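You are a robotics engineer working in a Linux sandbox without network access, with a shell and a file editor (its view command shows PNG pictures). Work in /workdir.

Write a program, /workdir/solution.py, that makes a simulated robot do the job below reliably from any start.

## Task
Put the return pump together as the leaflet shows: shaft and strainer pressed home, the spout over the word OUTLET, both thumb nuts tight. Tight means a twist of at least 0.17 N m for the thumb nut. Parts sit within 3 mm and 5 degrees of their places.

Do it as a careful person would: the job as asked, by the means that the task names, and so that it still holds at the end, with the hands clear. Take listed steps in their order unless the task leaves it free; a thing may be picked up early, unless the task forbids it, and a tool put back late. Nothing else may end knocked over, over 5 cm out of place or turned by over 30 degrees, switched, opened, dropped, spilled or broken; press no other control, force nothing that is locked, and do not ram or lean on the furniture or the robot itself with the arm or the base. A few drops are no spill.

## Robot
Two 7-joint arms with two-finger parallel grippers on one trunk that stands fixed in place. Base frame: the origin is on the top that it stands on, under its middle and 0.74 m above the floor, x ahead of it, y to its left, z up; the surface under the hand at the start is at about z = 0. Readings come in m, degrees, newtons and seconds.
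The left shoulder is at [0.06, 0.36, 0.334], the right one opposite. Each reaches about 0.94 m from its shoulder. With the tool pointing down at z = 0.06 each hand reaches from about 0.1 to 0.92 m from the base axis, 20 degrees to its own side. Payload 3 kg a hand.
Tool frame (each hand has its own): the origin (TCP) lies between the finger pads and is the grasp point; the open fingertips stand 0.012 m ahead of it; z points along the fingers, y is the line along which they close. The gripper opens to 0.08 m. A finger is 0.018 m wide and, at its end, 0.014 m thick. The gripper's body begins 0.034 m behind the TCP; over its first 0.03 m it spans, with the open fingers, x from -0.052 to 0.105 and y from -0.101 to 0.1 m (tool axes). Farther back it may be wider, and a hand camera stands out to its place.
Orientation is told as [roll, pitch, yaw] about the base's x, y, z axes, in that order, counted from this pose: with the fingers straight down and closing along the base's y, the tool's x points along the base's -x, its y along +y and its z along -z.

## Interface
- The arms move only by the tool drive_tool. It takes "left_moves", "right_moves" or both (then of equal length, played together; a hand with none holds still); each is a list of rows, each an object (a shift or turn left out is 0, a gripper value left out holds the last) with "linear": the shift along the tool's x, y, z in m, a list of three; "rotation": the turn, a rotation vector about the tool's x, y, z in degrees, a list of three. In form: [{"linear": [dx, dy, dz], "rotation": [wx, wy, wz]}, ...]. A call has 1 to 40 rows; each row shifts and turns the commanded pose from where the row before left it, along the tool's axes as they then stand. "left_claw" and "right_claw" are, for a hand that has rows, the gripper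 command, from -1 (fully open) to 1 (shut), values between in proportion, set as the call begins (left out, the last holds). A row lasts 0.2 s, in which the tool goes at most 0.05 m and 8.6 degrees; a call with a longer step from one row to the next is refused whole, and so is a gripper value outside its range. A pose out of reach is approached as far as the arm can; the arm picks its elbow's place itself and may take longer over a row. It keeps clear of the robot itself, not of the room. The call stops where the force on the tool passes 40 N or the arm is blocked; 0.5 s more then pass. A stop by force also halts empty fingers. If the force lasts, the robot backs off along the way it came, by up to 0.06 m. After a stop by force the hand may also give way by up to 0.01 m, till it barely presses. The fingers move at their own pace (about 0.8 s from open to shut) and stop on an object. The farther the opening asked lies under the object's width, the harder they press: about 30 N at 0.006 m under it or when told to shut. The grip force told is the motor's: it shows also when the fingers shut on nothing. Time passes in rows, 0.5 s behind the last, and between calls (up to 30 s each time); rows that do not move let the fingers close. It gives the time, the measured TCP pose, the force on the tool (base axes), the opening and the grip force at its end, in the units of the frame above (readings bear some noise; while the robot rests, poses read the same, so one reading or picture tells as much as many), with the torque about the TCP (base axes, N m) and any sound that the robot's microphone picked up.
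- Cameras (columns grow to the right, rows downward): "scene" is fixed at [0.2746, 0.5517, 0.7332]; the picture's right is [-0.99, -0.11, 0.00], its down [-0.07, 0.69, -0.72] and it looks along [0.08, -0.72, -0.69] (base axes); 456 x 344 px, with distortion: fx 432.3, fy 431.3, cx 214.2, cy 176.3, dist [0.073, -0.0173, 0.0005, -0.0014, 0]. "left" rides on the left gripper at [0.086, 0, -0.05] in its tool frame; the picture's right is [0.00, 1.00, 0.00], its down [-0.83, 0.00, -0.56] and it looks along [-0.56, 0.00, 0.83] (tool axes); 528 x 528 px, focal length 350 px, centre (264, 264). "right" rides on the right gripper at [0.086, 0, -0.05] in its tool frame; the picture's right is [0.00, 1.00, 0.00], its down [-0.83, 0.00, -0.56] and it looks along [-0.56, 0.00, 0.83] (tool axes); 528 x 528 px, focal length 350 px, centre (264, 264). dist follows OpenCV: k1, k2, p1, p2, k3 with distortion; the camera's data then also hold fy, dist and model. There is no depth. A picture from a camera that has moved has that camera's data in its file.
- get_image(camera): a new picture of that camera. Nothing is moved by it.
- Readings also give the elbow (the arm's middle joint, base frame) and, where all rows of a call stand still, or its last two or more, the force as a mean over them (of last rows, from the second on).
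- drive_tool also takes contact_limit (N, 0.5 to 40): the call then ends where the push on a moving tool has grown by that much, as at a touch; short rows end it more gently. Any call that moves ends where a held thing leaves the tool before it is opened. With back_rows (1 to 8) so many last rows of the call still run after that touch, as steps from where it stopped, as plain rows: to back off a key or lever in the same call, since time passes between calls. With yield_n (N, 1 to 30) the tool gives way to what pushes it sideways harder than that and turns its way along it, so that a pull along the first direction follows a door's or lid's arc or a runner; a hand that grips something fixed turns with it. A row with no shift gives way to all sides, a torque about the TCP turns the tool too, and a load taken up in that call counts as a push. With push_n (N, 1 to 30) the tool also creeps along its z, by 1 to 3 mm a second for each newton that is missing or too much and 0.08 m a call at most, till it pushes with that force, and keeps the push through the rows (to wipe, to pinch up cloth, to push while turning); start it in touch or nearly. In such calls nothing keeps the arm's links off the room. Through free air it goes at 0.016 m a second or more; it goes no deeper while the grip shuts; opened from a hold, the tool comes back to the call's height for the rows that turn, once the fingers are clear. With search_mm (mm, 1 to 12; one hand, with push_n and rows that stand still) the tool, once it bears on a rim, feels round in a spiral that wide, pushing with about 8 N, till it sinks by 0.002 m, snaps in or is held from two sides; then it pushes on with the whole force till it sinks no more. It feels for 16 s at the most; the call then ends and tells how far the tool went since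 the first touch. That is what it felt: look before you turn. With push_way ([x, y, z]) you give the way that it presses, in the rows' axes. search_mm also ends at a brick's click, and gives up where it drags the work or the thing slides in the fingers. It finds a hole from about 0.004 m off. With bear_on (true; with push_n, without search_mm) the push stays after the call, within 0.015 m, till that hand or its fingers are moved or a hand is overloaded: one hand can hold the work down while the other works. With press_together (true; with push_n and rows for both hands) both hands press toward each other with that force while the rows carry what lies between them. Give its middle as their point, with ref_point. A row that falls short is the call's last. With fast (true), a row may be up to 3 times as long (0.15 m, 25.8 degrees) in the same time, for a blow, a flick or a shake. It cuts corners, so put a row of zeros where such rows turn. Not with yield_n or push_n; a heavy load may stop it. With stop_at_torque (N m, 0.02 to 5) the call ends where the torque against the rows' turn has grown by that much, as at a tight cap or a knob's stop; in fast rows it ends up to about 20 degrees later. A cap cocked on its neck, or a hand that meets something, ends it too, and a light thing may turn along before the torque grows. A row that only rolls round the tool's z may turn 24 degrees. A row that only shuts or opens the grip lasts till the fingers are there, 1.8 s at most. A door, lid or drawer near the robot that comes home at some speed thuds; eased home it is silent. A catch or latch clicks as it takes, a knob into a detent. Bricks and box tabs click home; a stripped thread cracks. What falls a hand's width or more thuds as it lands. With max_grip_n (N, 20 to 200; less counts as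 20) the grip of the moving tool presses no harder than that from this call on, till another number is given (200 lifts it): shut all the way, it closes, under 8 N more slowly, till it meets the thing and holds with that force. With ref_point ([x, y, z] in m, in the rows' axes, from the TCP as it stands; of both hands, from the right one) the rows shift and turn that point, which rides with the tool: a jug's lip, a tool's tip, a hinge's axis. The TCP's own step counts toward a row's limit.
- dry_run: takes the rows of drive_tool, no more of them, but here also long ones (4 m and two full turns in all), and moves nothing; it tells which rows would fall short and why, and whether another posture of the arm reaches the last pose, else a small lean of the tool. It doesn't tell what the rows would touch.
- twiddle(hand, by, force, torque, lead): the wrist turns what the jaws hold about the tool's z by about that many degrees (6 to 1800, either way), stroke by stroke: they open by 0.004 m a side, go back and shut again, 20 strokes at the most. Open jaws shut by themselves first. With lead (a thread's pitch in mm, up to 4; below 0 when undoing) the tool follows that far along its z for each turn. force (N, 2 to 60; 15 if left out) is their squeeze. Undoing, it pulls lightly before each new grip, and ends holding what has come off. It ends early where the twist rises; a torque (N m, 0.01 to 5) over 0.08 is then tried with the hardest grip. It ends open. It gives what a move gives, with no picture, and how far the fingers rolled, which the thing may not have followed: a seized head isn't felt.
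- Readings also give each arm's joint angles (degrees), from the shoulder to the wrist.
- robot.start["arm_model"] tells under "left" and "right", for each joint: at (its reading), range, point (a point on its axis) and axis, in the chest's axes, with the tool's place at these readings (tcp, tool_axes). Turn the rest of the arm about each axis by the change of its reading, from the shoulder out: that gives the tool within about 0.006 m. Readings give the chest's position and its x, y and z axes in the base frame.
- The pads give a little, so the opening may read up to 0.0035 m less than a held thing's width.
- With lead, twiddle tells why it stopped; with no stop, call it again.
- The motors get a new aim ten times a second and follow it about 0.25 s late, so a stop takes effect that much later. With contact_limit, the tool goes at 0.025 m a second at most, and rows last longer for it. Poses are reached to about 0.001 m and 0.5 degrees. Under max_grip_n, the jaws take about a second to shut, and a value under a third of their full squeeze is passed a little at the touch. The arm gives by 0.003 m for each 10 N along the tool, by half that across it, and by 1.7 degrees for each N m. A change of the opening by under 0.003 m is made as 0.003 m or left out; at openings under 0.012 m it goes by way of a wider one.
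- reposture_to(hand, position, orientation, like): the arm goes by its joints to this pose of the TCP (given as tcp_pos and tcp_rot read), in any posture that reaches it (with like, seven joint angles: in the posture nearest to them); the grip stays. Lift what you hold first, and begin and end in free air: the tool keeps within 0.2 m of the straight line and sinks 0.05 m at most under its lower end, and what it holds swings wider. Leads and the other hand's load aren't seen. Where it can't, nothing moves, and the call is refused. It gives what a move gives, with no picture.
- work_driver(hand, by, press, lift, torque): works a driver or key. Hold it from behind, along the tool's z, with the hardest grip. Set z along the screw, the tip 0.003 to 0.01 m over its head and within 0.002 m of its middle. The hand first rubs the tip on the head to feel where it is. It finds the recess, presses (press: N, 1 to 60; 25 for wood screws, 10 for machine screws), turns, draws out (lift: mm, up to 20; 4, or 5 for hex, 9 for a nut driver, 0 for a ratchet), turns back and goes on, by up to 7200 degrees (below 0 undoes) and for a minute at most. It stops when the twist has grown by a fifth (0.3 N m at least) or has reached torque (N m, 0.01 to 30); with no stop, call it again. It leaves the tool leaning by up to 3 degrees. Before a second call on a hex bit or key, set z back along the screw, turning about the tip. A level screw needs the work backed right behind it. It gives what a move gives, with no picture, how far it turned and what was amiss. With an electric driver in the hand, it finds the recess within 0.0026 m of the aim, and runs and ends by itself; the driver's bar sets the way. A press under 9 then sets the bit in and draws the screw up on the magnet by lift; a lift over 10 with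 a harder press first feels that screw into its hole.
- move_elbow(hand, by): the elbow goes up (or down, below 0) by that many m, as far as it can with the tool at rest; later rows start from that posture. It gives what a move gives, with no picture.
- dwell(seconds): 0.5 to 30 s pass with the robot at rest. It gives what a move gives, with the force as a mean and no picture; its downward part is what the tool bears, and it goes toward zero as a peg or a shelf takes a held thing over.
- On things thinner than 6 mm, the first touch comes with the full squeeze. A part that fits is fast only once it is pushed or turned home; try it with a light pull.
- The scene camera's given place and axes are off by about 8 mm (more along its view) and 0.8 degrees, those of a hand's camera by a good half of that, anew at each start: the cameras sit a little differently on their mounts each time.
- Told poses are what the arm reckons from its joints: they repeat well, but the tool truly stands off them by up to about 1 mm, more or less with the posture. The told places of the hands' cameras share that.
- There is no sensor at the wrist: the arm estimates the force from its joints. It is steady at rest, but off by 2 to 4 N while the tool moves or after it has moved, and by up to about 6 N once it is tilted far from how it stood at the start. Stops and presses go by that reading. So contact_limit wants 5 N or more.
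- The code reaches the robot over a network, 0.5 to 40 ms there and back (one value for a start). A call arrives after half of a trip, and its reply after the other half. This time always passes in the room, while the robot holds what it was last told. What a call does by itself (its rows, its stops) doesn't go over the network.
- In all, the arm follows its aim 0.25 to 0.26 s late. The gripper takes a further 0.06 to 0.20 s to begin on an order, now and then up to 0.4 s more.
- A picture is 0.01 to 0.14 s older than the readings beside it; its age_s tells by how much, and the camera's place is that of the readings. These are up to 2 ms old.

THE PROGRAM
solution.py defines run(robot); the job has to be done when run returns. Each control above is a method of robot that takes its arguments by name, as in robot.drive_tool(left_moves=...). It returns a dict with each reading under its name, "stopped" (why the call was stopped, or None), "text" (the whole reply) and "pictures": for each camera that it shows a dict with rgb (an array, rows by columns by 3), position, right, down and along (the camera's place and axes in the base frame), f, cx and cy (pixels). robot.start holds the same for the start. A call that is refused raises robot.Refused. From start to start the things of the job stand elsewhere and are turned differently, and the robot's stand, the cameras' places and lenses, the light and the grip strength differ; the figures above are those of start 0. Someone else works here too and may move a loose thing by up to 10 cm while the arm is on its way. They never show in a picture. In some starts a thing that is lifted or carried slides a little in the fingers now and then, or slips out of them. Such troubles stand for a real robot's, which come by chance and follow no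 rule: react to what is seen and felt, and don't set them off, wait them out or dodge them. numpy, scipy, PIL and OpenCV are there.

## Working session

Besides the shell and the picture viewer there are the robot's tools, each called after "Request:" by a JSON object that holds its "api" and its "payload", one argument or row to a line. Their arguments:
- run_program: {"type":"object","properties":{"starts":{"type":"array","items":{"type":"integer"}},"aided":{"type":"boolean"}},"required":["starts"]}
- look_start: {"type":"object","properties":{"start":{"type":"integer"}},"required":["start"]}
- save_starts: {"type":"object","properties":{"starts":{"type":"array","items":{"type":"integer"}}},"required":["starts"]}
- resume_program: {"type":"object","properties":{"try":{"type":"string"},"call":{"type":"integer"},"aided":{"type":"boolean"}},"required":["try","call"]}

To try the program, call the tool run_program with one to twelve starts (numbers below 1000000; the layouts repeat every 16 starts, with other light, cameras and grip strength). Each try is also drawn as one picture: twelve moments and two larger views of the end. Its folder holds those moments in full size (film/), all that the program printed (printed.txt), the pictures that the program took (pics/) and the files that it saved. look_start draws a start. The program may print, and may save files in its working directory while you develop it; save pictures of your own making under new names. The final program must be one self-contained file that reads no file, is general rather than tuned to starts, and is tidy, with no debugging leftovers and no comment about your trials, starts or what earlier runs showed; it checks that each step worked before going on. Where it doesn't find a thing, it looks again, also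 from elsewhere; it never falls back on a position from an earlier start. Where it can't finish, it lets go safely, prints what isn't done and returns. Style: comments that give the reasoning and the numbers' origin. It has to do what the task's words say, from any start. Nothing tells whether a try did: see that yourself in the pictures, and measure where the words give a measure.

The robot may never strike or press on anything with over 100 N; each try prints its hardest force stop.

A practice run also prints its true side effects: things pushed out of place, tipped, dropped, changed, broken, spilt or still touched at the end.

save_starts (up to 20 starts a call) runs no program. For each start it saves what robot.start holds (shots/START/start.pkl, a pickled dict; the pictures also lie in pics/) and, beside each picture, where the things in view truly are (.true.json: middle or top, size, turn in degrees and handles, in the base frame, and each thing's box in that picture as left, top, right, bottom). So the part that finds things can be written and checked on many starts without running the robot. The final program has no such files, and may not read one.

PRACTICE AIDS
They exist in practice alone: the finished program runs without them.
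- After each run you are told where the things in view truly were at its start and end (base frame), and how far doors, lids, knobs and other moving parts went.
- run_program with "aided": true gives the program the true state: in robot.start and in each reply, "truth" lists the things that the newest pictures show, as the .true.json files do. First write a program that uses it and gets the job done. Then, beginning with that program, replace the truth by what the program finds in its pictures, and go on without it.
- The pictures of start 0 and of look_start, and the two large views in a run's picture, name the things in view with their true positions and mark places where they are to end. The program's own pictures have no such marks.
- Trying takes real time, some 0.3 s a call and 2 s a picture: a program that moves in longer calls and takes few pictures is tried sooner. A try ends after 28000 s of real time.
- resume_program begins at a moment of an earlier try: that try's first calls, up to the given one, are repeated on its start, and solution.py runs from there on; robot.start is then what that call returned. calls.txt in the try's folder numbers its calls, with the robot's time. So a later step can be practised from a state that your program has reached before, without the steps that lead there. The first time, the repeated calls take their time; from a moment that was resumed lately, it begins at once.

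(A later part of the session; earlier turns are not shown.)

```bash
cd /workdir && sed -n 1661,2060p solution.py
```

```text
        if part is self.ring and self.holder.where is not None:
            across = unit(np.cross(where[:3, 2], self.holder.where[:3, 0]))  # some grips then fit between the rails
            where = pose(where[:3, 3], np.c_[np.cross(across, where[:3, 2]), across, where[:3, 2]])
        elif part.is_round:
            where = pose(where[:3, 3], turn(EZ, heading(where[:3, 2])) @ turn(EY, angle_between(where[:3, 2], EZ)))
        self.note(part, where)
        return True

    def spot(self, part, views, low, high):
        """Search a rectangle of the bench for a part, and note where it is; False if it does not show."""
        found, beside = [], [part]
        if part in (self.shaft, self.ring):
            beside += [self.holder, self.ring]
            self.spot_holder(views, low, high)
            if self.holder.where is not None:
                place = SHAFT_ON_HOLDER if part is self.shaft else RING_ON_HOLDER
                found = [self.refit(part, self.holder.where @ place, views)]
        if not found or found[0][1] < PLAIN:
            found = search(part, views, low, high, self.blockers(*beside))
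        return bool(found) and found[0][1] > PLAIN and self.accept(part, found[0][0], views)

    def suspects(self, part, view):
        """The poses in which a part that has fallen may lie, by one picture: on the bench or on the pump's deck."""
        seen = view.onto_level(np.array([(0, 0), (0, 1), (1, 0), (1, 1)]) * view.size, 0)[:, :2]
        bench = np.clip(seen.min(0), *BENCH), np.clip(seen.max(0), *BENCH)
        deck = self.body.middle[:2] - 0.05, self.body.middle[:2] + 0.05
        found = []
        for (area, level), by_tone in itertools.product(((bench, 0), (deck, DECK)), (True, False)):
            rests = {(lean, level) for lean, _ in part.rests}
            found += search(part, [view], *area, self.blockers(part, above=level * MM + 0.024), by_tone, rests)
        if part is self.shaft and self.holder.where is not None:
            found.append(self.refit(part, self.holder.where @ SHAFT_ON_HOLDER, [view]))
        return [where for where, score in sorted(found, key=lambda pair: -pair[1]) if score > 0.45]

    def close_views(self, point, elevations=(50, 70)):
        """Pictures of a point from two different sides; in a corner, from wherever a camera gets to."""
        views, azimuths = [], ANY_AZIMUTH
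        anyhow = (*elevations, 35, 90)
        for distance, heights in [(0.2, elevations)] * 2 + [(0.3, elevations)] * 2 + [(0.3, anyhow), (0.4, anyhow)]:
            directions = [way for way in itertools.product(azimuths, heights) if self.in_sight(point, *way)]
            view = self.look(point, distance, directions) if len(views) < 2 else None
            if view:
                views, azimuths = views + [view], heading(view.eye[:3, 2]) + np.arange(60, 301, 30)
        return views

    def can_rest(self, part, where):
        """A part that has fallen neither floats nor lies inside the pump; loose things it may have pushed away."""
        skin = apply(where, part.skin)
        gaps = {name: min(piece.distance(skin).min() for piece in pieces) for name, pieces in self.obstacles.items()}
        if part is self.shaft and gaps.get(self.holder.name, 0) < -1.5 * MM:
            return False  # the holder's rails and edges look just like the shaft lying along them
        if any(part.hull.distance(apply(inverse(where) @ fitted.where, fitted.skin)).min() < -3.5 * MM
               for fitted in [self.cover] + self.nuts if fitted.placed):
            return False  # nor are the spout or a fitted nut to be taken for a round part lying on the deck
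        return min(skin[:, 2].min(), *gaps.values()) < 5 * MM and gaps[self.body.name] > -3.5 * MM

    def inspect(self, part, where, eye):
        """A suspect's score, pose and pictures from close by. If it leans on a board, it is nearer to the eye."""
        middle, lying = apply(where, part.shape.middle), abs(where[2, 2]) < 0.9
        views = self.close_views(middle)
        if not views:
            return 0.0, where, views
        best, score = self.refit(part, where, views)
        if part is self.shaft and not lying:
            return score, best, views
        score *= self.can_rest(part, best)
        if len(views) > 1 and score < 0.85:
            axes, blockers = level_axes(where), self.round_about(part, where)
            guesses = [pose(middle + (eye - middle) * rise / (eye - middle)[2],
                            axes @ turn(EX, roll) @ turn(EY, pitch) @ axes.T) @ pose(-middle) @ where
                       for rise in np.arange(0, 0.022, 0.003) for pitch in range(-18, 19, 6)
                       for roll in ((0,) if lying else range(-18, 19, 9))]
            small = [view.coarse(2) for view in views]
            masks = [view.free(blockers, length(middle - view.eye[:3, 3])) for view in small]
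            for shape in (part.shape, part.shape.by_edges()):
                guess = best_matches(shape, guesses, small, masks, 4.5 * MM, 1.5 * MM)[0]
                leaning, rating = rated_fit(shape, guess, views, [2 * MM] * 3 + [4 * (not lying), 4, 4], blockers, axes)
                if rating - 0.05 > score and self.can_rest(part, leaning):
                    best, score = leaning, rating - 0.05
        return score, best, views

    def views_for(self, part):
        """Pictures from above and from the sides of where a part last was, then of all the bench."""
        if part.last_seen is not None:
            for distance, azimuths, elevations in ((0.38, ANY_AZIMUTH, (90, 75)), (0.3, range(0, 180, 30), (70, 55)),
                                                   (0.3, range(180, 360, 30), (70, 55))):
                yield self.look(np.r_[part.last_seen[:2], 0], distance, itertools.product(azimuths, elevations))
        yield from self.survey(turned=self.random.uniform(0, 360))
        for y in FAR_END:
            yield self.look(np.array([0.66, y + self.random.uniform(-0.05, 0.05), 0]), 0.45,
                            itertools.product(ANY_AZIMUTH, (90, 75, 60)))

    def find(self, part):
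        """Look for a part that is not where it was; it may have been moved, or have fallen in any way."""
        self.note(part, None)
        part.has_fallen, inspected, best = True, [], (0.0,)
        doubt = 0.12 * (part is self.shaft)  # any straight edge is a fair match for it
        for count, view in enumerate(filter(None, self.views_for(part))):
            # From above, the pump's own round edges look like a part on its seat, so it must show from the sides too.
            if self.spot_on_seat(part, [view]):
                top = apply(part.where, part.shape.middle * (0, 0, 2))
                if self.spot_on_seat(part, self.close_views(top, (35, 50)) or [view]):
                    return
            for where in self.suspects(part, view)[:3]:
                middle = apply(where, part.shape.middle)
                if best[0] - doubt < SURE and sum(length(middle - place) < 0.02 for place in inspected) < 2:
                    best = max(best, self.inspect(part, where, view.eye[:3, 3]), key=lambda found: found[0])
                    inspected.append(middle)
            # The more places have shown nothing better, the more a fair match counts.
            if best[0] - doubt > max(SURE - 0.025 * count, PLAIN):
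                return self.accept(part, *best[1:])
        raise Trouble(f"the {part.name} was not found")

    def still_there(self, part, view):
        """Refine a part's pose from close by; False if it has tipped or been moved, and is to be taken otherwise."""
        where, score = self.refit(part, part.where, [view])
        shift, twist = apart(where, part.where)
        # Right where it is expected, less is needed to believe in it.
        if score > (0.35 if shift < 3 * MM else PLAIN) and shift < 8 * MM and twist < 15:
            tipped = abs(where[2, 2] - part.where[2, 2]) > 0.1
            self.note(part, where)
            return not tipped
        if score > SURE and twist > 45:
            self.accept(part, where, [view])  # it was taken for one of its look-alikes
        elif part.has_fallen or not self.spot(part, [view], part.middle[:2] - 0.13, part.middle[:2] + 0.13):
            self.note(part, None)
        return False

    def neighbours_moved(self, part, view):
        """Other parts near this one may have been moved too, and the hand is to keep clear of them."""
        moved = False
        for neighbour in self.parts:
            if neighbour is part or neighbour.placed or neighbour.where is None:
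                continue
            middle = neighbour.middle
            shown = view.sample(view.free(self.blockers(neighbour, self.holder)), view.project(neighbour.corners))
            if shown.min() > 0 and self.refit(neighbour, neighbour.where, [view])[1] < 0.35:
                self.spot(neighbour, [view], middle[:2] - 0.12, middle[:2] + 0.12)
                moved |= length(neighbour.middle - middle) > 8 * MM
        return moved

    # -- the pump as it grows

    def assembly(self, *but):
        """The body with the parts that are on it, in the body's frame."""
        return joined((BODY, pose()), *[(part.shape, inverse(self.body.where) @ part.where)
                                        for part in self.parts if part.placed and part not in but])

    def in_sight(self, point, azimuth, elevation):
        """Whether the pump leaves a point in sight for a camera that looks this way."""
        eye = point - 0.2 * turn(EZ, azimuth) @ turn(EY, elevation) @ EX
        eye, point = apply(inverse(self.body.where), [eye, point])
        return self.assembly().first_hit(eye, point[None])[0][0] > 0.195

    def seen_body(self, views, blockers=(), but=()):
        """The body's pose as these pictures have it, with the arm's own error in this posture taken out."""
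        where, _ = fit(self.assembly(*but), self.body.where, views, [1.2 * MM, 1.2 * MM, 0.6 * MM, 0, 0, 0.4],
                       [], (5, 4, 3, 2, 2), masks=[view.free(blockers) for view in views])
        return where

    def seen_on_pump(self, part, views, guess, spread):
        """Fit a part that is on the pump, from a guess in the body's frame; gives its pose there, and its score."""
        body = self.seen_body(views, [apply(self.body.where @ guess, part.shape.corners)] * (part is not self.ring),
                              [part])
        shapes = [part.shape.among(self.assembly(part), inverse(guess), by_tone) for by_tone in (True, False)]
        fits = [plainest(rated_fit(shape, body @ way, views, spread) for shape in shapes)
                for way in [guess] + part.look_alikes(guess)]
        where, score = plainest(fits[:1] + [(alike, score - 0.05) for alike, score in fits[1:]])
        return inverse(body) @ where, score

    def spot_on_seat(self, part, views):
        """A part that has left the fingers over the pump may stand on its seat, at any level."""
        self.note(part, None)
        masks, levels = [view.free() for view in views], np.arange(part.seated, part.meets + MM, MM)
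        scores = [match(part.shape.among(self.assembly(part), inverse(part.seat(level)), by_tone=False),
                        self.body.where @ part.seat(level), views, masks, np.zeros((1, 3)))[0][0] for level in levels]
        guess = part.seat(levels[np.argmax(scores)])
        where, score = self.seen_on_pump(part, views, guess, [MM, MM, MM, 2, 2, 2 * (not part.is_round)])
        if score > SEATED and length(where[:2, 3] - guess[:2, 3]) < 2 * MM and angle_between(where[:3, 2], EZ) < 5:
            turned = pose(axes=turn(EZ, 0 if where[0, 0] > 0 else 180))
            self.note(part, self.body.where @ part.seat(where[2, 3]) @ turned)
        return part.where is not None

    def is_started(self, part):
        """Whether a part stands on its seat's axis, the right way round and low enough to be held there."""
        where = inverse(self.body.where) @ part.where
        right_way_round = part.is_round or where[0, 0] > 0
        return right_way_round and length(where[:2, 3] - (part.x, 0)) < 2 * MM and where[2, 3] < part.meets + MM


# ------------------------------------------------------------------ taking, carrying and putting down
TOUCH = 7.0  # N; the force reading itself wanders by up to 4 N while the tool moves
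FIRM = 32.0  # N; push fits take up to 25 N, and the robot stops at 40 N


class Carrier(Watcher):
    def __init__(self, robot):
        super().__init__(robot)
        self.carried = None  # the plan of the part that is in a hand

    def holds(self, hand):
        """Whether anything is between the shut fingers: empty ones read 0, a pinched ring 2 mm or more."""
        if self.now[hand + "_grasp_force"] < 10:
            self.fingers(hand, 0)  # a stop by force halts the fingers where they are
        return self.gap(hand) > MM

    def check_hold(self, plan):
        """The pads give by up to 3.5 mm. A part that is only to be laid elsewhere may be held in any way."""
        if not self.holds(plan.hand):
            raise Trouble("it has left the fingers")
        gap = self.gap(plan.hand)
        if not plan.is_relay and not min(0.7 * plan.width, plan.width - 4 * MM) < gap < plan.width + 4 * MM:
            plan.is_relay = True
            raise Trouble("it sits askew in the fingers")

    def reach(self, part):
        """Bring a hand to just before a grip, and give its plan; None if things are not where they were thought."""
        plan = self.choose(part, part.seats(self.body.where))
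        if plan is None:
            self.note(part, None)
            raise Trouble("no grip on it is in reach")
        hand = plan.hand
        self.go(hand, self.way_to_grip(part.where @ plan.held))
        self.fingers(hand, OPEN)
        view = self.picture(hand)
        if not self.still_there(part, view) or self.neighbours_moved(part, view):
            return None
        way = self.way_to_grip(part.where @ plan.held)
        self.fingers(hand, plan.opening)
        if not self.in_reach(hand, *way):
            self.setbacks.append((hand, way[-1]))
            return None
        self.glide(hand, *way[:2])
        if self.still_there(part, self.picture(hand)):
            return plan
        self.withdraw(hand)
        return None

    def tallest_loose(self, but):
        """The top of the tallest other loose thing; one that has not been found may stand upright."""
        loose = [self.holder] + [part for part in self.parts if part is not but and not part.placed]
        return max((thing.shape.corners if thing.where is None else thing.corners)[:, 2].max() for thing in loose)

    def take(self, part, plan):
        hand, tool = plan.hand, part.where @ plan.held
        self.line(hand, self.way_to_grip(tool)[1], shifted(tool, EZ * plan.sink), step=3 * MM, contact_limit=TOUCH + 3)
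        if plan.sink and self.aim[hand] is not None:
            self.line(hand, shifted(tool, -EZ * plan.sink), step=MM, contact_limit=TOUCH)
            self.line(hand, self.tool(hand))
        arrived = apart(self.tool(hand), tool)[0] < 3 * MM + plan.sink / 3
        if arrived:
            self.fingers(hand, 0)
        narrowest = 0.3 * part.width if plan.is_relay else min(0.7 * part.width, part.width - 3.5 * MM)
        if not arrived or not narrowest < self.gap(hand) < min(plan.width + 4 * MM, plan.opening - 3 * MM):
            self.setbacks.append((hand, tool))
            self.fingers(hand, plan.opening)
            raise Trouble("the fingers did not get hold of it")
        # First straight up, out of the shaft's socket. What holds against this is not a loose part.
        lift = shifted(tool, EZ * (0.025 if part is self.shaft else 0.01))
        if self.line(hand, lift, step=4 * MM, contact_limit=FIRM)["stopped"]:
            self.fingers(hand, plan.opening)
            self.note(part, None)
            raise Trouble("it did not come up with the fingers")
        self.carried, self.load[hand] = plan, apply(inverse(plan.held), part.shape.corners[::3])
        # It may slide down by 12 mm in the fingers, and reposture_to may sink by 50 mm on its way.
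        self.carry_floor = max(self.tallest_loose(part) + 0.012, 0.05)
        self.note(part, None)
        self.withdraw(hand)

    def rise_needed(self, hand, tool):
        """From a pose up to the floor of free travel; beside something tall even a laden hand goes up all the way."""
        points = apply(tool, np.vstack([finger_skin(OPEN), HAND_SKIN, self.load[hand]]))
        for rise in np.arange(self.floor(hand), TRAVEL_FLOOR, 0.015) - points[:, 2].min():
            if min(piece.distance(points + EZ * rise).min() for piece in self.pieces() + TRUNK + FEET) > 0.035:
                return rise
        return TRAVEL_FLOOR - points[:, 2].min()

    def withdraw(self, hand, skip=(), rise=0.0):
        """Into free air: straight up if there is room for that, else back along the fingers first."""
        start, ways = self.commanded(hand), []
        for corner in (start, start @ pose((0, 0, -STAND_OFF))):
            up = max(self.rise_needed(hand, corner), start[2, 3] + rise - corner[2, 3], 0)
            ways.append([corner, shifted(corner, EZ * up)])
        rooms = [min(self.hand_room(between(a, b, share), self.gap(hand), skip)
                     for a, b in ((start, way[0]), way) for share in (0.4, 0.7, 1)) for way in ways]
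        if rooms[0] < 2 * MM and rooms[1] > rooms[0] + MM:
            ways = ways[1:]
        if apart(start, ways[0][-1])[0] > MM:
            shorter = [[way[0], between(*way, 0.6)] for way in ways]
            way = next((way for way in ways + shorter if self.in_reach(hand, *way)), ways[0])
            self.glide(hand, *way, step=0.012)

    def carry(self, part, plan):
        """To free air above the plan's target."""
        way = self.way_to_target(part, plan, plan.target)
        self.go(plan.hand, way)
        if not self.in_reach(plan.hand, *way):
            self.setbacks.append((plan.hand, way[-1]))
            raise Trouble("the arm cannot bring it down there")
        self.glide(plan.hand, way[0])
        self.check_hold(plan)

    def let_go(self, part, plan):
        """Take the load off the arm first, or it would spring on as the fingers open."""
        hand = plan.hand
        self.line(hand, self.tool(hand), step=MM)
        self.fingers(hand, max(self.gap(hand) + 0.011, 0.0125) if part is not self.ring else 0.0125)
        self.carried, self.load[hand] = None, NO_LOAD
        self.note(part, self.tool(hand) @ inverse(plan.held))
        self.withdraw(hand, [part.name], rise=STAND_OFF)

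    def set_down(self, part, plan):
        self.carry(part, plan)
        tool = plan.target @ plan.held
        # It may have slid or swung down in the fingers, so the last 40 mm are felt for.
        self.glide(plan.hand, shifted(tool, EZ * 0.04), step=0.012)
        self.line(plan.hand, shifted(tool, -EZ * MM), step=1.5 * MM, contact_limit=TOUCH)
        self.let_go(part, plan)
        self.accept(part, plan.target, [])
        self.still_there(part, self.picture(plan.hand))

    def replan(self, part, targets, worst):
        """Find the part in the hand the best of some targets; False if none costs less than the worst."""
        self.costs, self.carried.cost, self.carried.joints = {}, 0.0, self.joints(self.carried.hand)
        best = self.plan_target(part, self.carried, targets, Plan(worst))
        self.carried = best if best.hand else self.carried
        return best.hand is not None

    def put_aside(self, part):
        """Lay the part in the hand on a free place."""
        places = self.free_places(part, self.tool(self.carried.hand)[:3, 3], 4)
        self.carried.is_relay = True
        # If it has slid up between the fingers, they meet the bench first and it is let go from just above.
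        for level, (lean, _) in itertools.product((0, 12), part.rests):
            rests = [rest for place in places for yaw in range(0, 360, 30)
                     for rest in part.spun(part.resting(place, yaw, lean, level))]
            if self.replan(part, rests, HOPELESS):
                return self.set_down(part, self.carried)
        raise Trouble("there is no place to put it down")

    def lower_anywhere(self, part):
        """The last resort for a part that cannot be carried off: straight down until it rests on something."""
        hand = self.carried.hand
        self.line(hand, shifted(self.tool(hand), -EZ * self.tool(hand)[2, 3]), step=3 * MM, contact_limit=TOUCH)
        self.let_go(part, self.carried)

    def recover(self, part):
        """After trouble both hands go up into free air; a part that is still held gets a new target."""
        plan = self.carried
        if plan and not self.holds(plan.hand):
            part.last_seen = self.tool(plan.hand)[:3, 3]
            self.carried, self.load[plan.hand] = None, NO_LOAD
        for hand in HANDS:
            self.withdraw(hand, [part.name])
        if self.carried:
            plan.troubles += 1
            seats = part.seats(self.body.where)
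            if plan.is_relay or plan.troubles > 2 or not self.replan(part, seats, HOPELESS):
                self.put_aside(part)


# ------------------------------------------------------------------ fitting a part to the pump
SIDEWAYS_GIVE = 0.15 * MM  # per N, as the arm itself gives across the tool


class Fitter(Carrier):
    def __init__(self, robot):
        super().__init__(robot)
        self.pump = None  # the body's pose, as the working hand's camera has it

    def over_seat(self, part, plan, level):
        """The tool pose that has the held part on its seat's axis, with its lower end at a level."""
        spin = self.body.where[:3, :3].T @ plan.target[:3, :3]
        return self.pump @ part.seat(level) @ pose(axes=spin) @ plan.held

    def level(self, plan):
        return (inverse(self.pump) @ self.tool(plan.hand) @ inverse(plan.held))[2, 3]

    def seen_in_hand(self, part, plan, views):
        """Between flat pads a part can only slide along them and swing about their closing line."""
        tool = self.tool(plan.hand)
        shape = part.shape.among(self.assembly(), plan.held @ inverse(tool) @ self.pump, by_tone=False)
        slides = grid((-0.012, -0.012), (0.012, 0.012), MM).reshape(-1, 3)[:, [0, 2, 1]] @ tool[:3, :3].T
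        swing_step = np.degrees(1.5 * MM / length(part.shape.corners - plan.held[:3, 3]).max())
        swings = np.arange(-round(22 / swing_step), round(22 / swing_step) + 1) * swing_step
        guesses = [tool @ pose(axes=turn(EY, swing)) @ inverse(plan.held) for swing in swings]
        small = [view.coarse(max(1, int(0.9 * MM / view.pixel_size(tool[:3, 3])))) for view in views]
        masks = [view.free(within=length(view.eye[:3, 3] - tool[:3, 3]) + 0.02) for view in small]
        scores = np.array([match(shape, guess, small, masks, slides)[0] for guess in guesses])
        # It most likely lies as it was taken, so a change has to show clearly.
        scores -= 6 * length(slides) + np.abs(swings[:, None]) / 300
        swing, slide = np.unravel_index(scores.argmax(), scores.shape)
        guesses = [tool @ inverse(plan.held), shifted(guesses[swing], slides[slide])]
        spread = [1.5 * MM, 0.5 * MM, 1.5 * MM, 0.7, 2, 0.7]
        if part is self.cover:
            # It is held by its round intake, which may also roll between the pads.
            guesses += [guess @ pose(axes=turn(EZ, roll)) for guess in guesses for roll in (-10, -5, 5, 10)]
            spread[3] = spread[5] = 2
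        if part is self.ring:
            # So may the ring's round wall, which tips the far side up or down.
```

```bash
cd /workdir && sed -n 2061,2442p solution.py
```

```text
            across = plan.held[:3, 1]
            wall = across * (across @ plan.held[:3, 3])
            guesses += [guess @ pose(wall, turn(np.cross(EZ, across), roll)) @ pose(-wall)
                        for guess in guesses for roll in (-24, -16, -8, 8, 16, 24)]
            spread = [2.5 * MM, 1 * MM, 2.5 * MM, 4, 4, 4]
        kept, *others = [rated_fit(shape, guess, views, spread, axes=tool[:3, :3]) for guess in guesses]
        moved = plainest(others)
        return moved if moved[1] > kept[1] + 0.06 else kept

    def side_view(self, part, plan):
        """A hand's own camera sees a swing about its closing line end on; the other one can see it from the side."""
        where, across = self.tool(plan.hand) @ inverse(plan.held), heading(self.tool(plan.hand)[:3, 1])
        azimuths = [across + side + skew for side in (0, 180) for skew in (-50, -35, -15, 15, 35, 50)]
        for distance in (0.22, 0.28, 0.35):
            directions = [way for way in itertools.product(azimuths, (15, 30)) if self.in_sight(where[:3, 3], *way)]
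            view = self.look(where[:3, 3], distance, directions, [other(plan.hand)])
            if view:
                self.make_way(plan.hand, where[:3, 3])
                body = self.seen_body([view], [apply(where, part.shape.corners)])
                view.told = self.pump @ inverse(body) @ view.told
                return [view]
        return []

    def take_aim(self, part, plan, from_aside):
        """Part and pump are seen in the same pictures, so that the errors of arm and camera drop out."""
        hand = plan.hand
        views = [self.picture(hand)]
        self.check_hold(plan)
        self.pump = self.seen_body(views, [apply(self.tool(hand) @ inverse(plan.held), part.shape.corners)])
        where, score = self.seen_in_hand(part, plan, views)
        # In one picture alone a part that has swung looks much like one that has slid, the thin shaft most of all.
        shift, swing = apart(where @ plan.held, self.tool(hand))
        doubtful = part is self.shaft or shift > 3 * MM or swing > 4
        if from_aside or doubtful or score < PLAIN:
            views += self.side_view(part, plan)
            where, score = self.seen_in_hand(part, plan, views)
        if score > 0.4 and (len(views) > 1 or from_aside or not doubtful):
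            plan.held = inverse(where) @ self.tool(hand)
        if self.hand_room(self.over_seat(part, plan, part.released), self.gap(hand) + 0.006, [part.name]) < -MM:
            plan.troubles += 2
            raise Trouble("it has slid too far in the fingers")

    def feel_down(self, part, plan, level, aside=0.0):
        """Lower a part towards a level, until it touches something."""
        self.line(plan.hand, shifted(self.over_seat(part, plan, level), aside),
                  step=1.5 * MM, contact_limit=TOUCH, rest=3)

    def raise_to(self, plan, level):
        if self.level(plan) < level - MM:
            self.glide(plan.hand, shifted(self.tool(plan.hand), EZ * (level - self.level(plan))), step=3 * MM)

    def enter(self, part, plan, aside):
        """Lower a part this far beside its aim until it is in or stands on a rim; gives the force reading before."""
        hand, above = plan.hand, part.meets + 4 * MM
        self.raise_to(plan, above)
        self.line(hand, shifted(self.over_seat(part, plan, self.level(plan)), aside), step=3 * MM, contact_limit=TOUCH)
        self.feel_down(part, plan, above, aside)
        free = self.force(hand)
        if self.level(plan) < above + 2 * MM:
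            # Friction in its joints keeps the arm up to 1 mm beside the commanded way; that is steered against.
            drift = (self.tool(hand) - self.commanded(hand))[:3, 3] * (1, 1, 0)
            self.line(hand, shifted(self.commanded(hand), -drift))
            self.feel_down(part, plan, part.entered - 2 * MM * (part is not self.ring), aside - drift)
            if part is not self.ring:
                # The impeller rubs on the shaft from the start.
                self.push(plan, free, part.entered, lambda _: 26 if part is self.impeller else TOUCH)
        return free

    def gauge(self, nut, plan):
        """A nut goes only 2 mm onto its stud unturned, too little to go by a picture: its rim feels the stud's top."""
        self.enter(nut, plan, self.tool(plan.hand)[:3, 1] * (3.5 * MM, 3.5 * MM, 0))
        if nut.meets - 2.3 * MM < self.level(plan) < nut.meets + 4 * MM:
            self.pump = shifted(self.pump, EZ * (self.level(plan) - nut.meets))

    def feel_in(self, part, plan, tries):
        """Try the aim, then the likeliest places round it; gives the force reading in free air once the part is in."""
        hand, places = plan.hand, grid((-4 * MM,) * 2, (4 * MM,) * 2, 0.25 * MM).reshape(-1, 3)
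        sight = unit((self.tool(hand) @ CAMERA_ON_TOOL)[:3, 2] * (1, 1, 0))
        doubt = length(places) - 0.3 * np.abs(places @ sight)  # a picture tells least along its line of sight
        for _ in range(tries):
            aside = places[doubt.argmin()]
            free = self.enter(part, plan, aside)
            # The ring is let go above the impeller, a little higher if the finger inside it touches that first.
            if self.level(plan) < part.entered + 12 * MM * (part is self.ring):
                return free
            # The chamfers catch a part from about 1 mm off, and just beyond that they push it towards the hole.
            touched = (self.tool(hand) - self.over_seat(part, plan, self.level(plan)))[:3, 3] * (1, 1, 0)
            doubt[(length(places - touched) < 1.4 * MM) | (length(places - aside) < 0.6 * MM)] = np.inf
            nudge = (self.force(hand) - free) * (1, 1, 0)
            doubt -= 0.15 * places @ nudge / max(length(nudge), 4)
        return None

    def push(self, plan, free, level, limit):
        """Push down in strides, giving way sideways, to a level, a snap or a force that depends on the friction."""
        hand, snaps, friction = plan.hand, self.sounds.count("snap"), 0.0
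        for _ in range(60):
            force, left = self.force(hand) - free, self.level(plan) - level
            if left > 6 * MM:
                friction = force[2]
            if left < 0 or force[2] > min(FIRM, limit(friction)):
                return
            if self.sounds.count("snap") > snaps and limit(friction) >= FIRM:
                return
            sideways = force * (1, 1, 0)
            give = unit(sideways) * np.clip(length(sideways) - 2, 0, 6) * SIDEWAYS_GIVE
            # The arm gives by 1 mm for every 4 to 5 N, so a stride that meets a stop adds that much force.
            stride = np.clip(min(left - 8 * MM, (38 - force[2]) / 5 * MM), MM, 5 * MM)
            self.line(hand, shifted(self.commanded(hand), give - EZ * stride), step=MM, rest=3)

    def press(self, part, plan, free, friction=0.0):
        """Bring a part that has entered right home: until it snaps in, or the force rises over its friction."""
        if part.snaps:
            self.push(plan, free, part.seated - 6 * MM, lambda _: FIRM)
            return self.sounds[-1:] == ["snap"]
        if part in self.nuts:
            # One that meets nothing has gone down beside its stud, and would fall if it were let go.
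            self.push(plan, free, part.released - 3 * MM, lambda _: TOUCH + 2)
            return abs(self.level(plan) - part.released - 0.3 * MM) < 2 * MM
        # The impeller stops just short of the floor of its well: forced against that, it unseats the shaft.
        level = part.released - 2 * MM * (part is not self.impeller)
        self.push(plan, free, level, lambda rubbing: max(rubbing, friction) + 5)
        return self.level(plan) < part.released + 2 * MM

    def mount(self, part, plan):
        """Put the part in the hand on its seat and let go; False if it is on, but still has to be pressed home."""
        hand, hover = plan.hand, max(part.meets, COLLAR_TOP * MM) + 12 * MM
        self.carry(part, plan)
        self.pump = self.body.where
        self.line(hand, self.over_seat(part, plan, hover), step=4 * MM, contact_limit=TOUCH)
        for from_aside, tries in ((False, 3), (True, 7)):
            self.take_aim(part, plan, from_aside)
            if part in self.nuts:
                self.gauge(part, plan)
            free = self.feel_in(part, plan, 1 if part is self.ring else tries)
            home = free is not None and (part is self.ring or self.press(part, plan, free))
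            if free is not None and not home and part is self.shaft and part.has_fallen:
                # Its ends look alike, but only one of them catches.
                self.raise_to(plan, hover)
                plan.held, plan.is_relay = end_for_end(SHAFT, pose()) @ plan.held, True
                raise Trouble("it does not snap in, and is to be turned end for end")
            # Pulled off again, the impeller would take the shaft with it.
            if home or (free is not None and (part.snaps or part is self.impeller)):
                self.let_go(part, plan)
                return home
            self.raise_to(plan, hover)
        self.setbacks.append((hand, plan.target @ plan.held))
        raise Trouble("it does not go onto its seat")

    def confirm(self, part, hand, level, play=2.5 * MM):
        """See that a part sits on its seat, at most this play above a level; in doubt, from two more sides."""
        guess, views = part.seat(level), [self.picture(hand)]
        spread = [1.5 * MM, 1.5 * MM, 2 * MM, 2, 2, 2 * (not part.is_round)]
        for azimuths in (range(0, 180, 30), range(180, 360, 30), None):
            where, score = self.seen_on_pump(part, views, guess, spread)
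            shift = length(apply(where, part.shape.middle) - apply(guess, part.shape.middle))
            straight = angle_between(where[:3, 2], EZ) < 5
            if score > SEATED and shift < 2.5 * MM and where[2, 3] < level + play and straight:
                part.placed = True
                return self.note(part, self.body.where @ guess)
            if azimuths:
                view = self.look(apply(self.body.where @ guess, part.shape.corners[-1] * EZ), 0.17,
                                 itertools.product(azimuths, (40, 55)))
                views += [view] if view else []
        self.note(part, None)
        raise Trouble("it does not show on its seat")

    def next_step(self, part):
        """Do whatever brings a part nearer to its seat from where it is now."""
        level = part.released if part in self.nuts else part.seated
        if self.carried and self.carried.is_relay:
            self.set_down(part, self.carried)
        elif self.carried:
            hand = self.carried.hand
            if self.mount(part, self.carried):
                # Rubbing on the shaft, the impeller may have slid up in the fingers and stopped short.
                self.confirm(part, hand, level, 1.5 * MM if part is self.impeller else 2.5 * MM)
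            else:
                self.spot_on_seat(part, [self.picture(hand)])
        elif part.where is None:
            self.find(part)
        elif self.is_started(part):
            hand = self.push_home(part)
            if part.snaps and self.sounds[-1:] != ["snap"]:
                raise Trouble("it does not snap in")
            self.confirm(part, hand, level)
        else:
            plan = self.reach(part)
            if plan:
                self.take(part, plan)

    def push_home(self, part):
        """Press on top of a part that stands on its seat, with the fingertips; gives the hand."""
        top = part.shape.corners[:, 2].max() - MM * (part is self.impeller)  # its disc is felt 1 mm under its hub
        plans = [Plan(0, hand, grip(top + TIPS[0, 2], 0, spin)) for hand in HANDS for spin in range(0, 360, 45)]
        ways = [[shifted(part.where @ plan.held, EZ * STAND_OFF), self.body.where @ part.seat(part.seated) @ plan.held]
                for plan in plans]
        plan, way = min(zip(plans, ways), key=lambda pair: self.best_posture(pair[0].hand, pair[1])[0])
        hand, plan.target = plan.hand, part.where
        self.go(hand, way)
        if part.snaps or part is self.impeller:
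            # On the impeller the fingers bear on its upper disc, and leave room for its hub between them.
            self.glide(hand, way[0], opening=0.0 if part.snaps else 0.022)
            self.pump = self.seen_body([self.picture(hand)])
            self.feel_down(part, plan, self.level(plan) - STAND_OFF + 5 * MM)
            free = self.force(hand)
            self.feel_down(part, plan, part.seated)
            self.press(part, plan, free, friction=FIRM)  # the way left is too short to measure the friction
            self.glide(hand, way[0], step=0.01)
        self.fingers(hand, OPEN)
        return hand

    def fit_part(self, part):
        troubles, shaken, self.sounds = 0, False, []
        for _ in range(40):
            try:
                if shaken:
                    self.recover(part)
                shaken = False
                self.next_step(part)
            except Trouble as trouble:
                print(f"{part.name}: {trouble}")
                troubles, shaken = troubles + 1, True
            if part.placed or troubles > 10:
                break
        if not part.placed:
            raise Trouble(f"the {part.name} could not be fitted")


# ------------------------------------------------------------------ the thumb nuts
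PITCH = 1.0 * MM  # from how far a nut sinks with each turn
# The fingers close across the line of the studs; rolled further than this they would meet the cover's intake.
SWING = 50
TIGHT = 0.17  # N m, as the task asks
HEAD_OPENING = 0.036


class Screwer(Fitter):
    def reach_nut(self, nut):
        """Bring open fingers down round a nut's head; gives the hand and its pose in the middle of a stroke."""
        options = []
        for hand, spin in itertools.product(HANDS, (0, 180)):
            held = grip(32 * MM, 0, spin)
            rolls = [nut.where @ held @ pose(axes=turn(EZ, roll)) for roll in (-SWING, 0, SWING, 0)]
            way = [shifted(rolls[-1], EZ * STAND_OFF)] + rolls
            options.append((self.best_posture(hand, way)[0] + 2 * self.misses(hand, way[-1]), hand, held, way))
        _, hand, held, way = min(options, key=lambda option: option[0])
        self.setbacks.append((hand, way[-1]))  # until the work on the nut is done
        self.go(hand, way)
        if not self.in_reach(hand, way[0], way[-1], *way[1:]):
            raise Trouble("the arm cannot roll there")
        self.glide(hand, way[0], opening=HEAD_OPENING)
        tool = self.seen_body([self.picture(hand)]) @ inverse(self.body.where) @ nut.where @ held
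        self.line(hand, shifted(tool, EZ * STAND_OFF), tool, step=4 * MM, contact_limit=TOUCH + 3)
        if apart(self.tool(hand), tool)[0] > 3 * MM:
            raise Trouble("the fingers met something beside it")
        return hand, tool

    def leave_nut(self, nut, hand, middle):
        self.glide(hand, middle)
        self.withdraw(hand, [nut.name], rise=STAND_OFF)
        self.setbacks.pop()

    def grip_nut(self, hand, middle):
        """Roll back with open fingers, and shut them for the next stroke."""
        self.glide(hand, middle @ pose(axes=turn(EZ, -SWING)))
        self.fingers(hand, 0)
        if not 0.02 < self.gap(hand) < 0.027:
            raise Trouble("it is not between the fingers")

    def roll(self, hand, degrees, step, **options):
        count = int(np.ceil(degrees / step))
        return self.drive(hand, [{"linear": [0, 0, 0], "rotation": [0, 0, degrees / count]}] * count, **options)

    def run_down(self, nut):
        """Spin a nut down its stud to just above the cover, which one nut alone would tip on its seal."""
        hand, middle = self.reach_nut(nut)
        level, sinking = (inverse(self.body.where) @ nut.where)[2, 3], PITCH * 2 * SWING / 360
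        for _ in range(round((level - nut.seated - 0.6 * MM) / sinking)):
            self.grip_nut(hand, middle)
            # A free nut stays well under this torque, even with the errors of a reading in motion.
            stopped = self.roll(hand, 2 * SWING, 20, stop_at_torque=0.4)["stopped"]
            self.fingers(hand, HEAD_OPENING)
            if not stopped:
                level, middle = level - sinking, shifted(middle, -EZ * sinking)
                self.note(nut, self.body.where @ nut.seat(level))
        self.leave_nut(nut, hand, middle)
        where, score = self.seen_on_pump(nut, [self.picture(hand)], nut.seat(level), [MM, MM, 2 * MM, 2, 2, 0])
        if score > PLAIN and where[2, 3] > nut.seated + 2.5 * MM:
            self.note(nut, self.body.where @ nut.seat(where[2, 3]))
            raise Trouble("it has not run down its stud")

    def felt_stroke(self, hand):
        """Roll through a stroke in ten steps, and give the mean twist: single readings scatter by 0.1 N m."""
        twists = []
        for _ in range(2 * SWING // 10):
            if self.roll(hand, 10, 5)["stopped"]:
                raise Trouble("the fingers met something beside it")
            twists.append(-self.tool(hand)[:3, 2] @ self.now[hand + "_torque"])
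        return np.mean(twists)

    def tighten(self, nut):
        """Turn a nut finger tight: until the pads slip round its head, which limits the twist to 0.2 to 0.45 N m."""
        hand, middle = self.reach_nut(nut)
        self.glide(hand, middle @ pose(axes=turn(EZ, -SWING)))
        idle = self.felt_stroke(hand)  # what joint friction alone reads in this posture
        hard_strokes = 0
        for _ in range(9):
            self.grip_nut(hand, middle)
            hard_strokes += self.felt_stroke(hand) - idle > TIGHT
            self.fingers(hand, HEAD_OPENING)
            if hard_strokes == 2:  # the second one rules out a chance reading
                self.note(nut, self.body.where @ nut.seat(nut.seated))
                return self.leave_nut(nut, hand, middle)
        raise Trouble("it does not come tight")

    def work_nut(self, work, nut):
        """Try some work on a nut up to three times, letting go in between; False if it never went through."""
        for _ in range(3):
            try:
                work(nut)
                return True
            except Trouble as trouble:
                print(f"{nut.name}: {trouble}")
                self.hands_off()
        return False

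    def hands_off(self):
        for hand in HANDS:
            if self.tool(hand)[2, 3] < 0.15 and not len(self.load[hand]):
                self.fingers(hand, max(self.gap(hand), HEAD_OPENING))
                self.withdraw(hand, rise=STAND_OFF)


# ------------------------------------------------------------------ the whole job
class Assembler(Screwer):
    def __init__(self, robot):
        super().__init__(robot)
        self.tight = []

    def assemble(self):
        self.look_round()
        self.fit_part(self.shaft)
        self.fit_part(self.impeller)
        if self.sounds[-1:] == ["pop"]:
            self.push_home(self.shaft)  # the impeller has pulled it out of its catch
        self.fit_part(self.ring)
        self.fit_part(self.cover)
        for nut in self.nuts:
            self.fit_part(nut)
            self.work_nut(self.run_down, nut)
        # The cover rocks on its seal, so the nut that was tightened first is tried again after the other.
        for nut in self.nuts[::-1] + self.nuts[1:]:
            if self.work_nut(self.tighten, nut):
                self.tight.append(nut)
        self.fit_part(self.strainer)

    def stand_back(self):
        """Put down what is still held, and take both hands away from the work."""
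        if self.carried:
            part = next(part for part in self.parts if not part.placed)
            try:
                self.put_aside(part)
            except Trouble:
                if self.carried:
                    self.lower_anywhere(part)
        for hand in HANDS:
            self.withdraw(hand, rise=0.03)

    def left_undone(self):
        return ([f"{part.name} not fitted" for part in self.parts if not part.placed]
                + [f"{nut.name} not tight" for nut in self.nuts if nut not in self.tight])


def run(robot):
    assembler = Assembler(robot)
    for work in (assembler.assemble, assembler.stand_back):
        try:
            work()
        except Exception as trouble:  # whatever stops the work, the hands are still to let go and stand back
            print(f"Stopped: {trouble}")
    undone = assembler.left_undone()
    print("Not done: " + ", ".join(undone) if undone else "The pump is assembled.")
```

```bash
cd /workdir && ls -dt */ | head; d=$(ls -d */*088* 2>/dev/null); echo "$d"; for t in $d; do for f in $(find $t -name printed.txt | sort); do echo "== $f"; cat $f; done; done; cmp solution.py keep/clean7.py && echo SAME
```

```text
keep/
__pycache__/
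dev/
runs/
pics/
src/
shots/
start0/
keep/src_088
runs/088_start340
runs/088_start341
runs/088_start342
runs/088_start343
runs/088_start344
runs/088_start345
runs/088_start346
runs/088_start347
runs/088_start348
runs/088_start349
runs/088_start350
runs/088_start351
== runs/088_start340/printed.txt
The pump is assembled.
== runs/088_start341/printed.txt
seal ring: the right hand did not arrive: stopped in row 9 (right hand): the held thing left the tool; the commanded pose is now the measured one
The pump is assembled.
== runs/088_start342/printed.txt
The pump is assembled.
== runs/088_start343/printed.txt
first thumb nut: the left hand did not arrive: stopped in row 12 (left hand): the held thing left the tool; the commanded pose is now the measured one
The pump is assembled.
== runs/088_start344/printed.txt
The pump is assembled.
== runs/088_start345/printed.txt
strainer: the right hand did not arrive: stopped in row 4 (right hand): the held thing left the tool; the commanded pose is now the measured one
The pump is assembled.
== runs/088_start346/printed.txt
impeller: the right hand did not arrive: stopped in row 5 (right hand): the held thing left the tool; the commanded pose is now the measured one
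cover: the left hand did not arrive: stopped in row 5 (left hand): the held thing left the tool; the commanded pose is now the measured one
second thumb nut: the left hand did not arrive: stopped in row 6 (left hand): the held thing left the tool; the commanded pose is now the measured one
The pump is assembled.
== runs/088_start347/printed.txt
impeller: it does not show on its seat
The pump is assembled.
== runs/088_start348/printed.txt
The pump is assembled.
== runs/088_start349/printed.txt
impeller: the right hand did not arrive: stopped in row 9 (right hand): the held thing left the tool; the commanded pose is now the measured one
impeller: the fingers did not get hold of it
impeller: the right hand did not arrive: stopped in row 9 (right hand): the held thing left the tool; the commanded pose is now the measured one
impeller: the right hand did not arrive: stopped in row 2 (right hand): the held thing left the tool; the commanded pose is now the measured one
cover: the left arm did not arrive: stopped (right hand): the held thing left the tool; the commanded pose is now the measured one
The pump is assembled.
== runs/088_start350/printed.txt
impeller: it does not show on its seat
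strainer: the right arm did not arrive: None
The pump is assembled.
== runs/088_start351/printed.txt
cover: the right hand did not arrive: stopped in row 5 (right hand): the held thing left the tool; the commanded pose is now the measured one
The pump is assembled.
SAME
```

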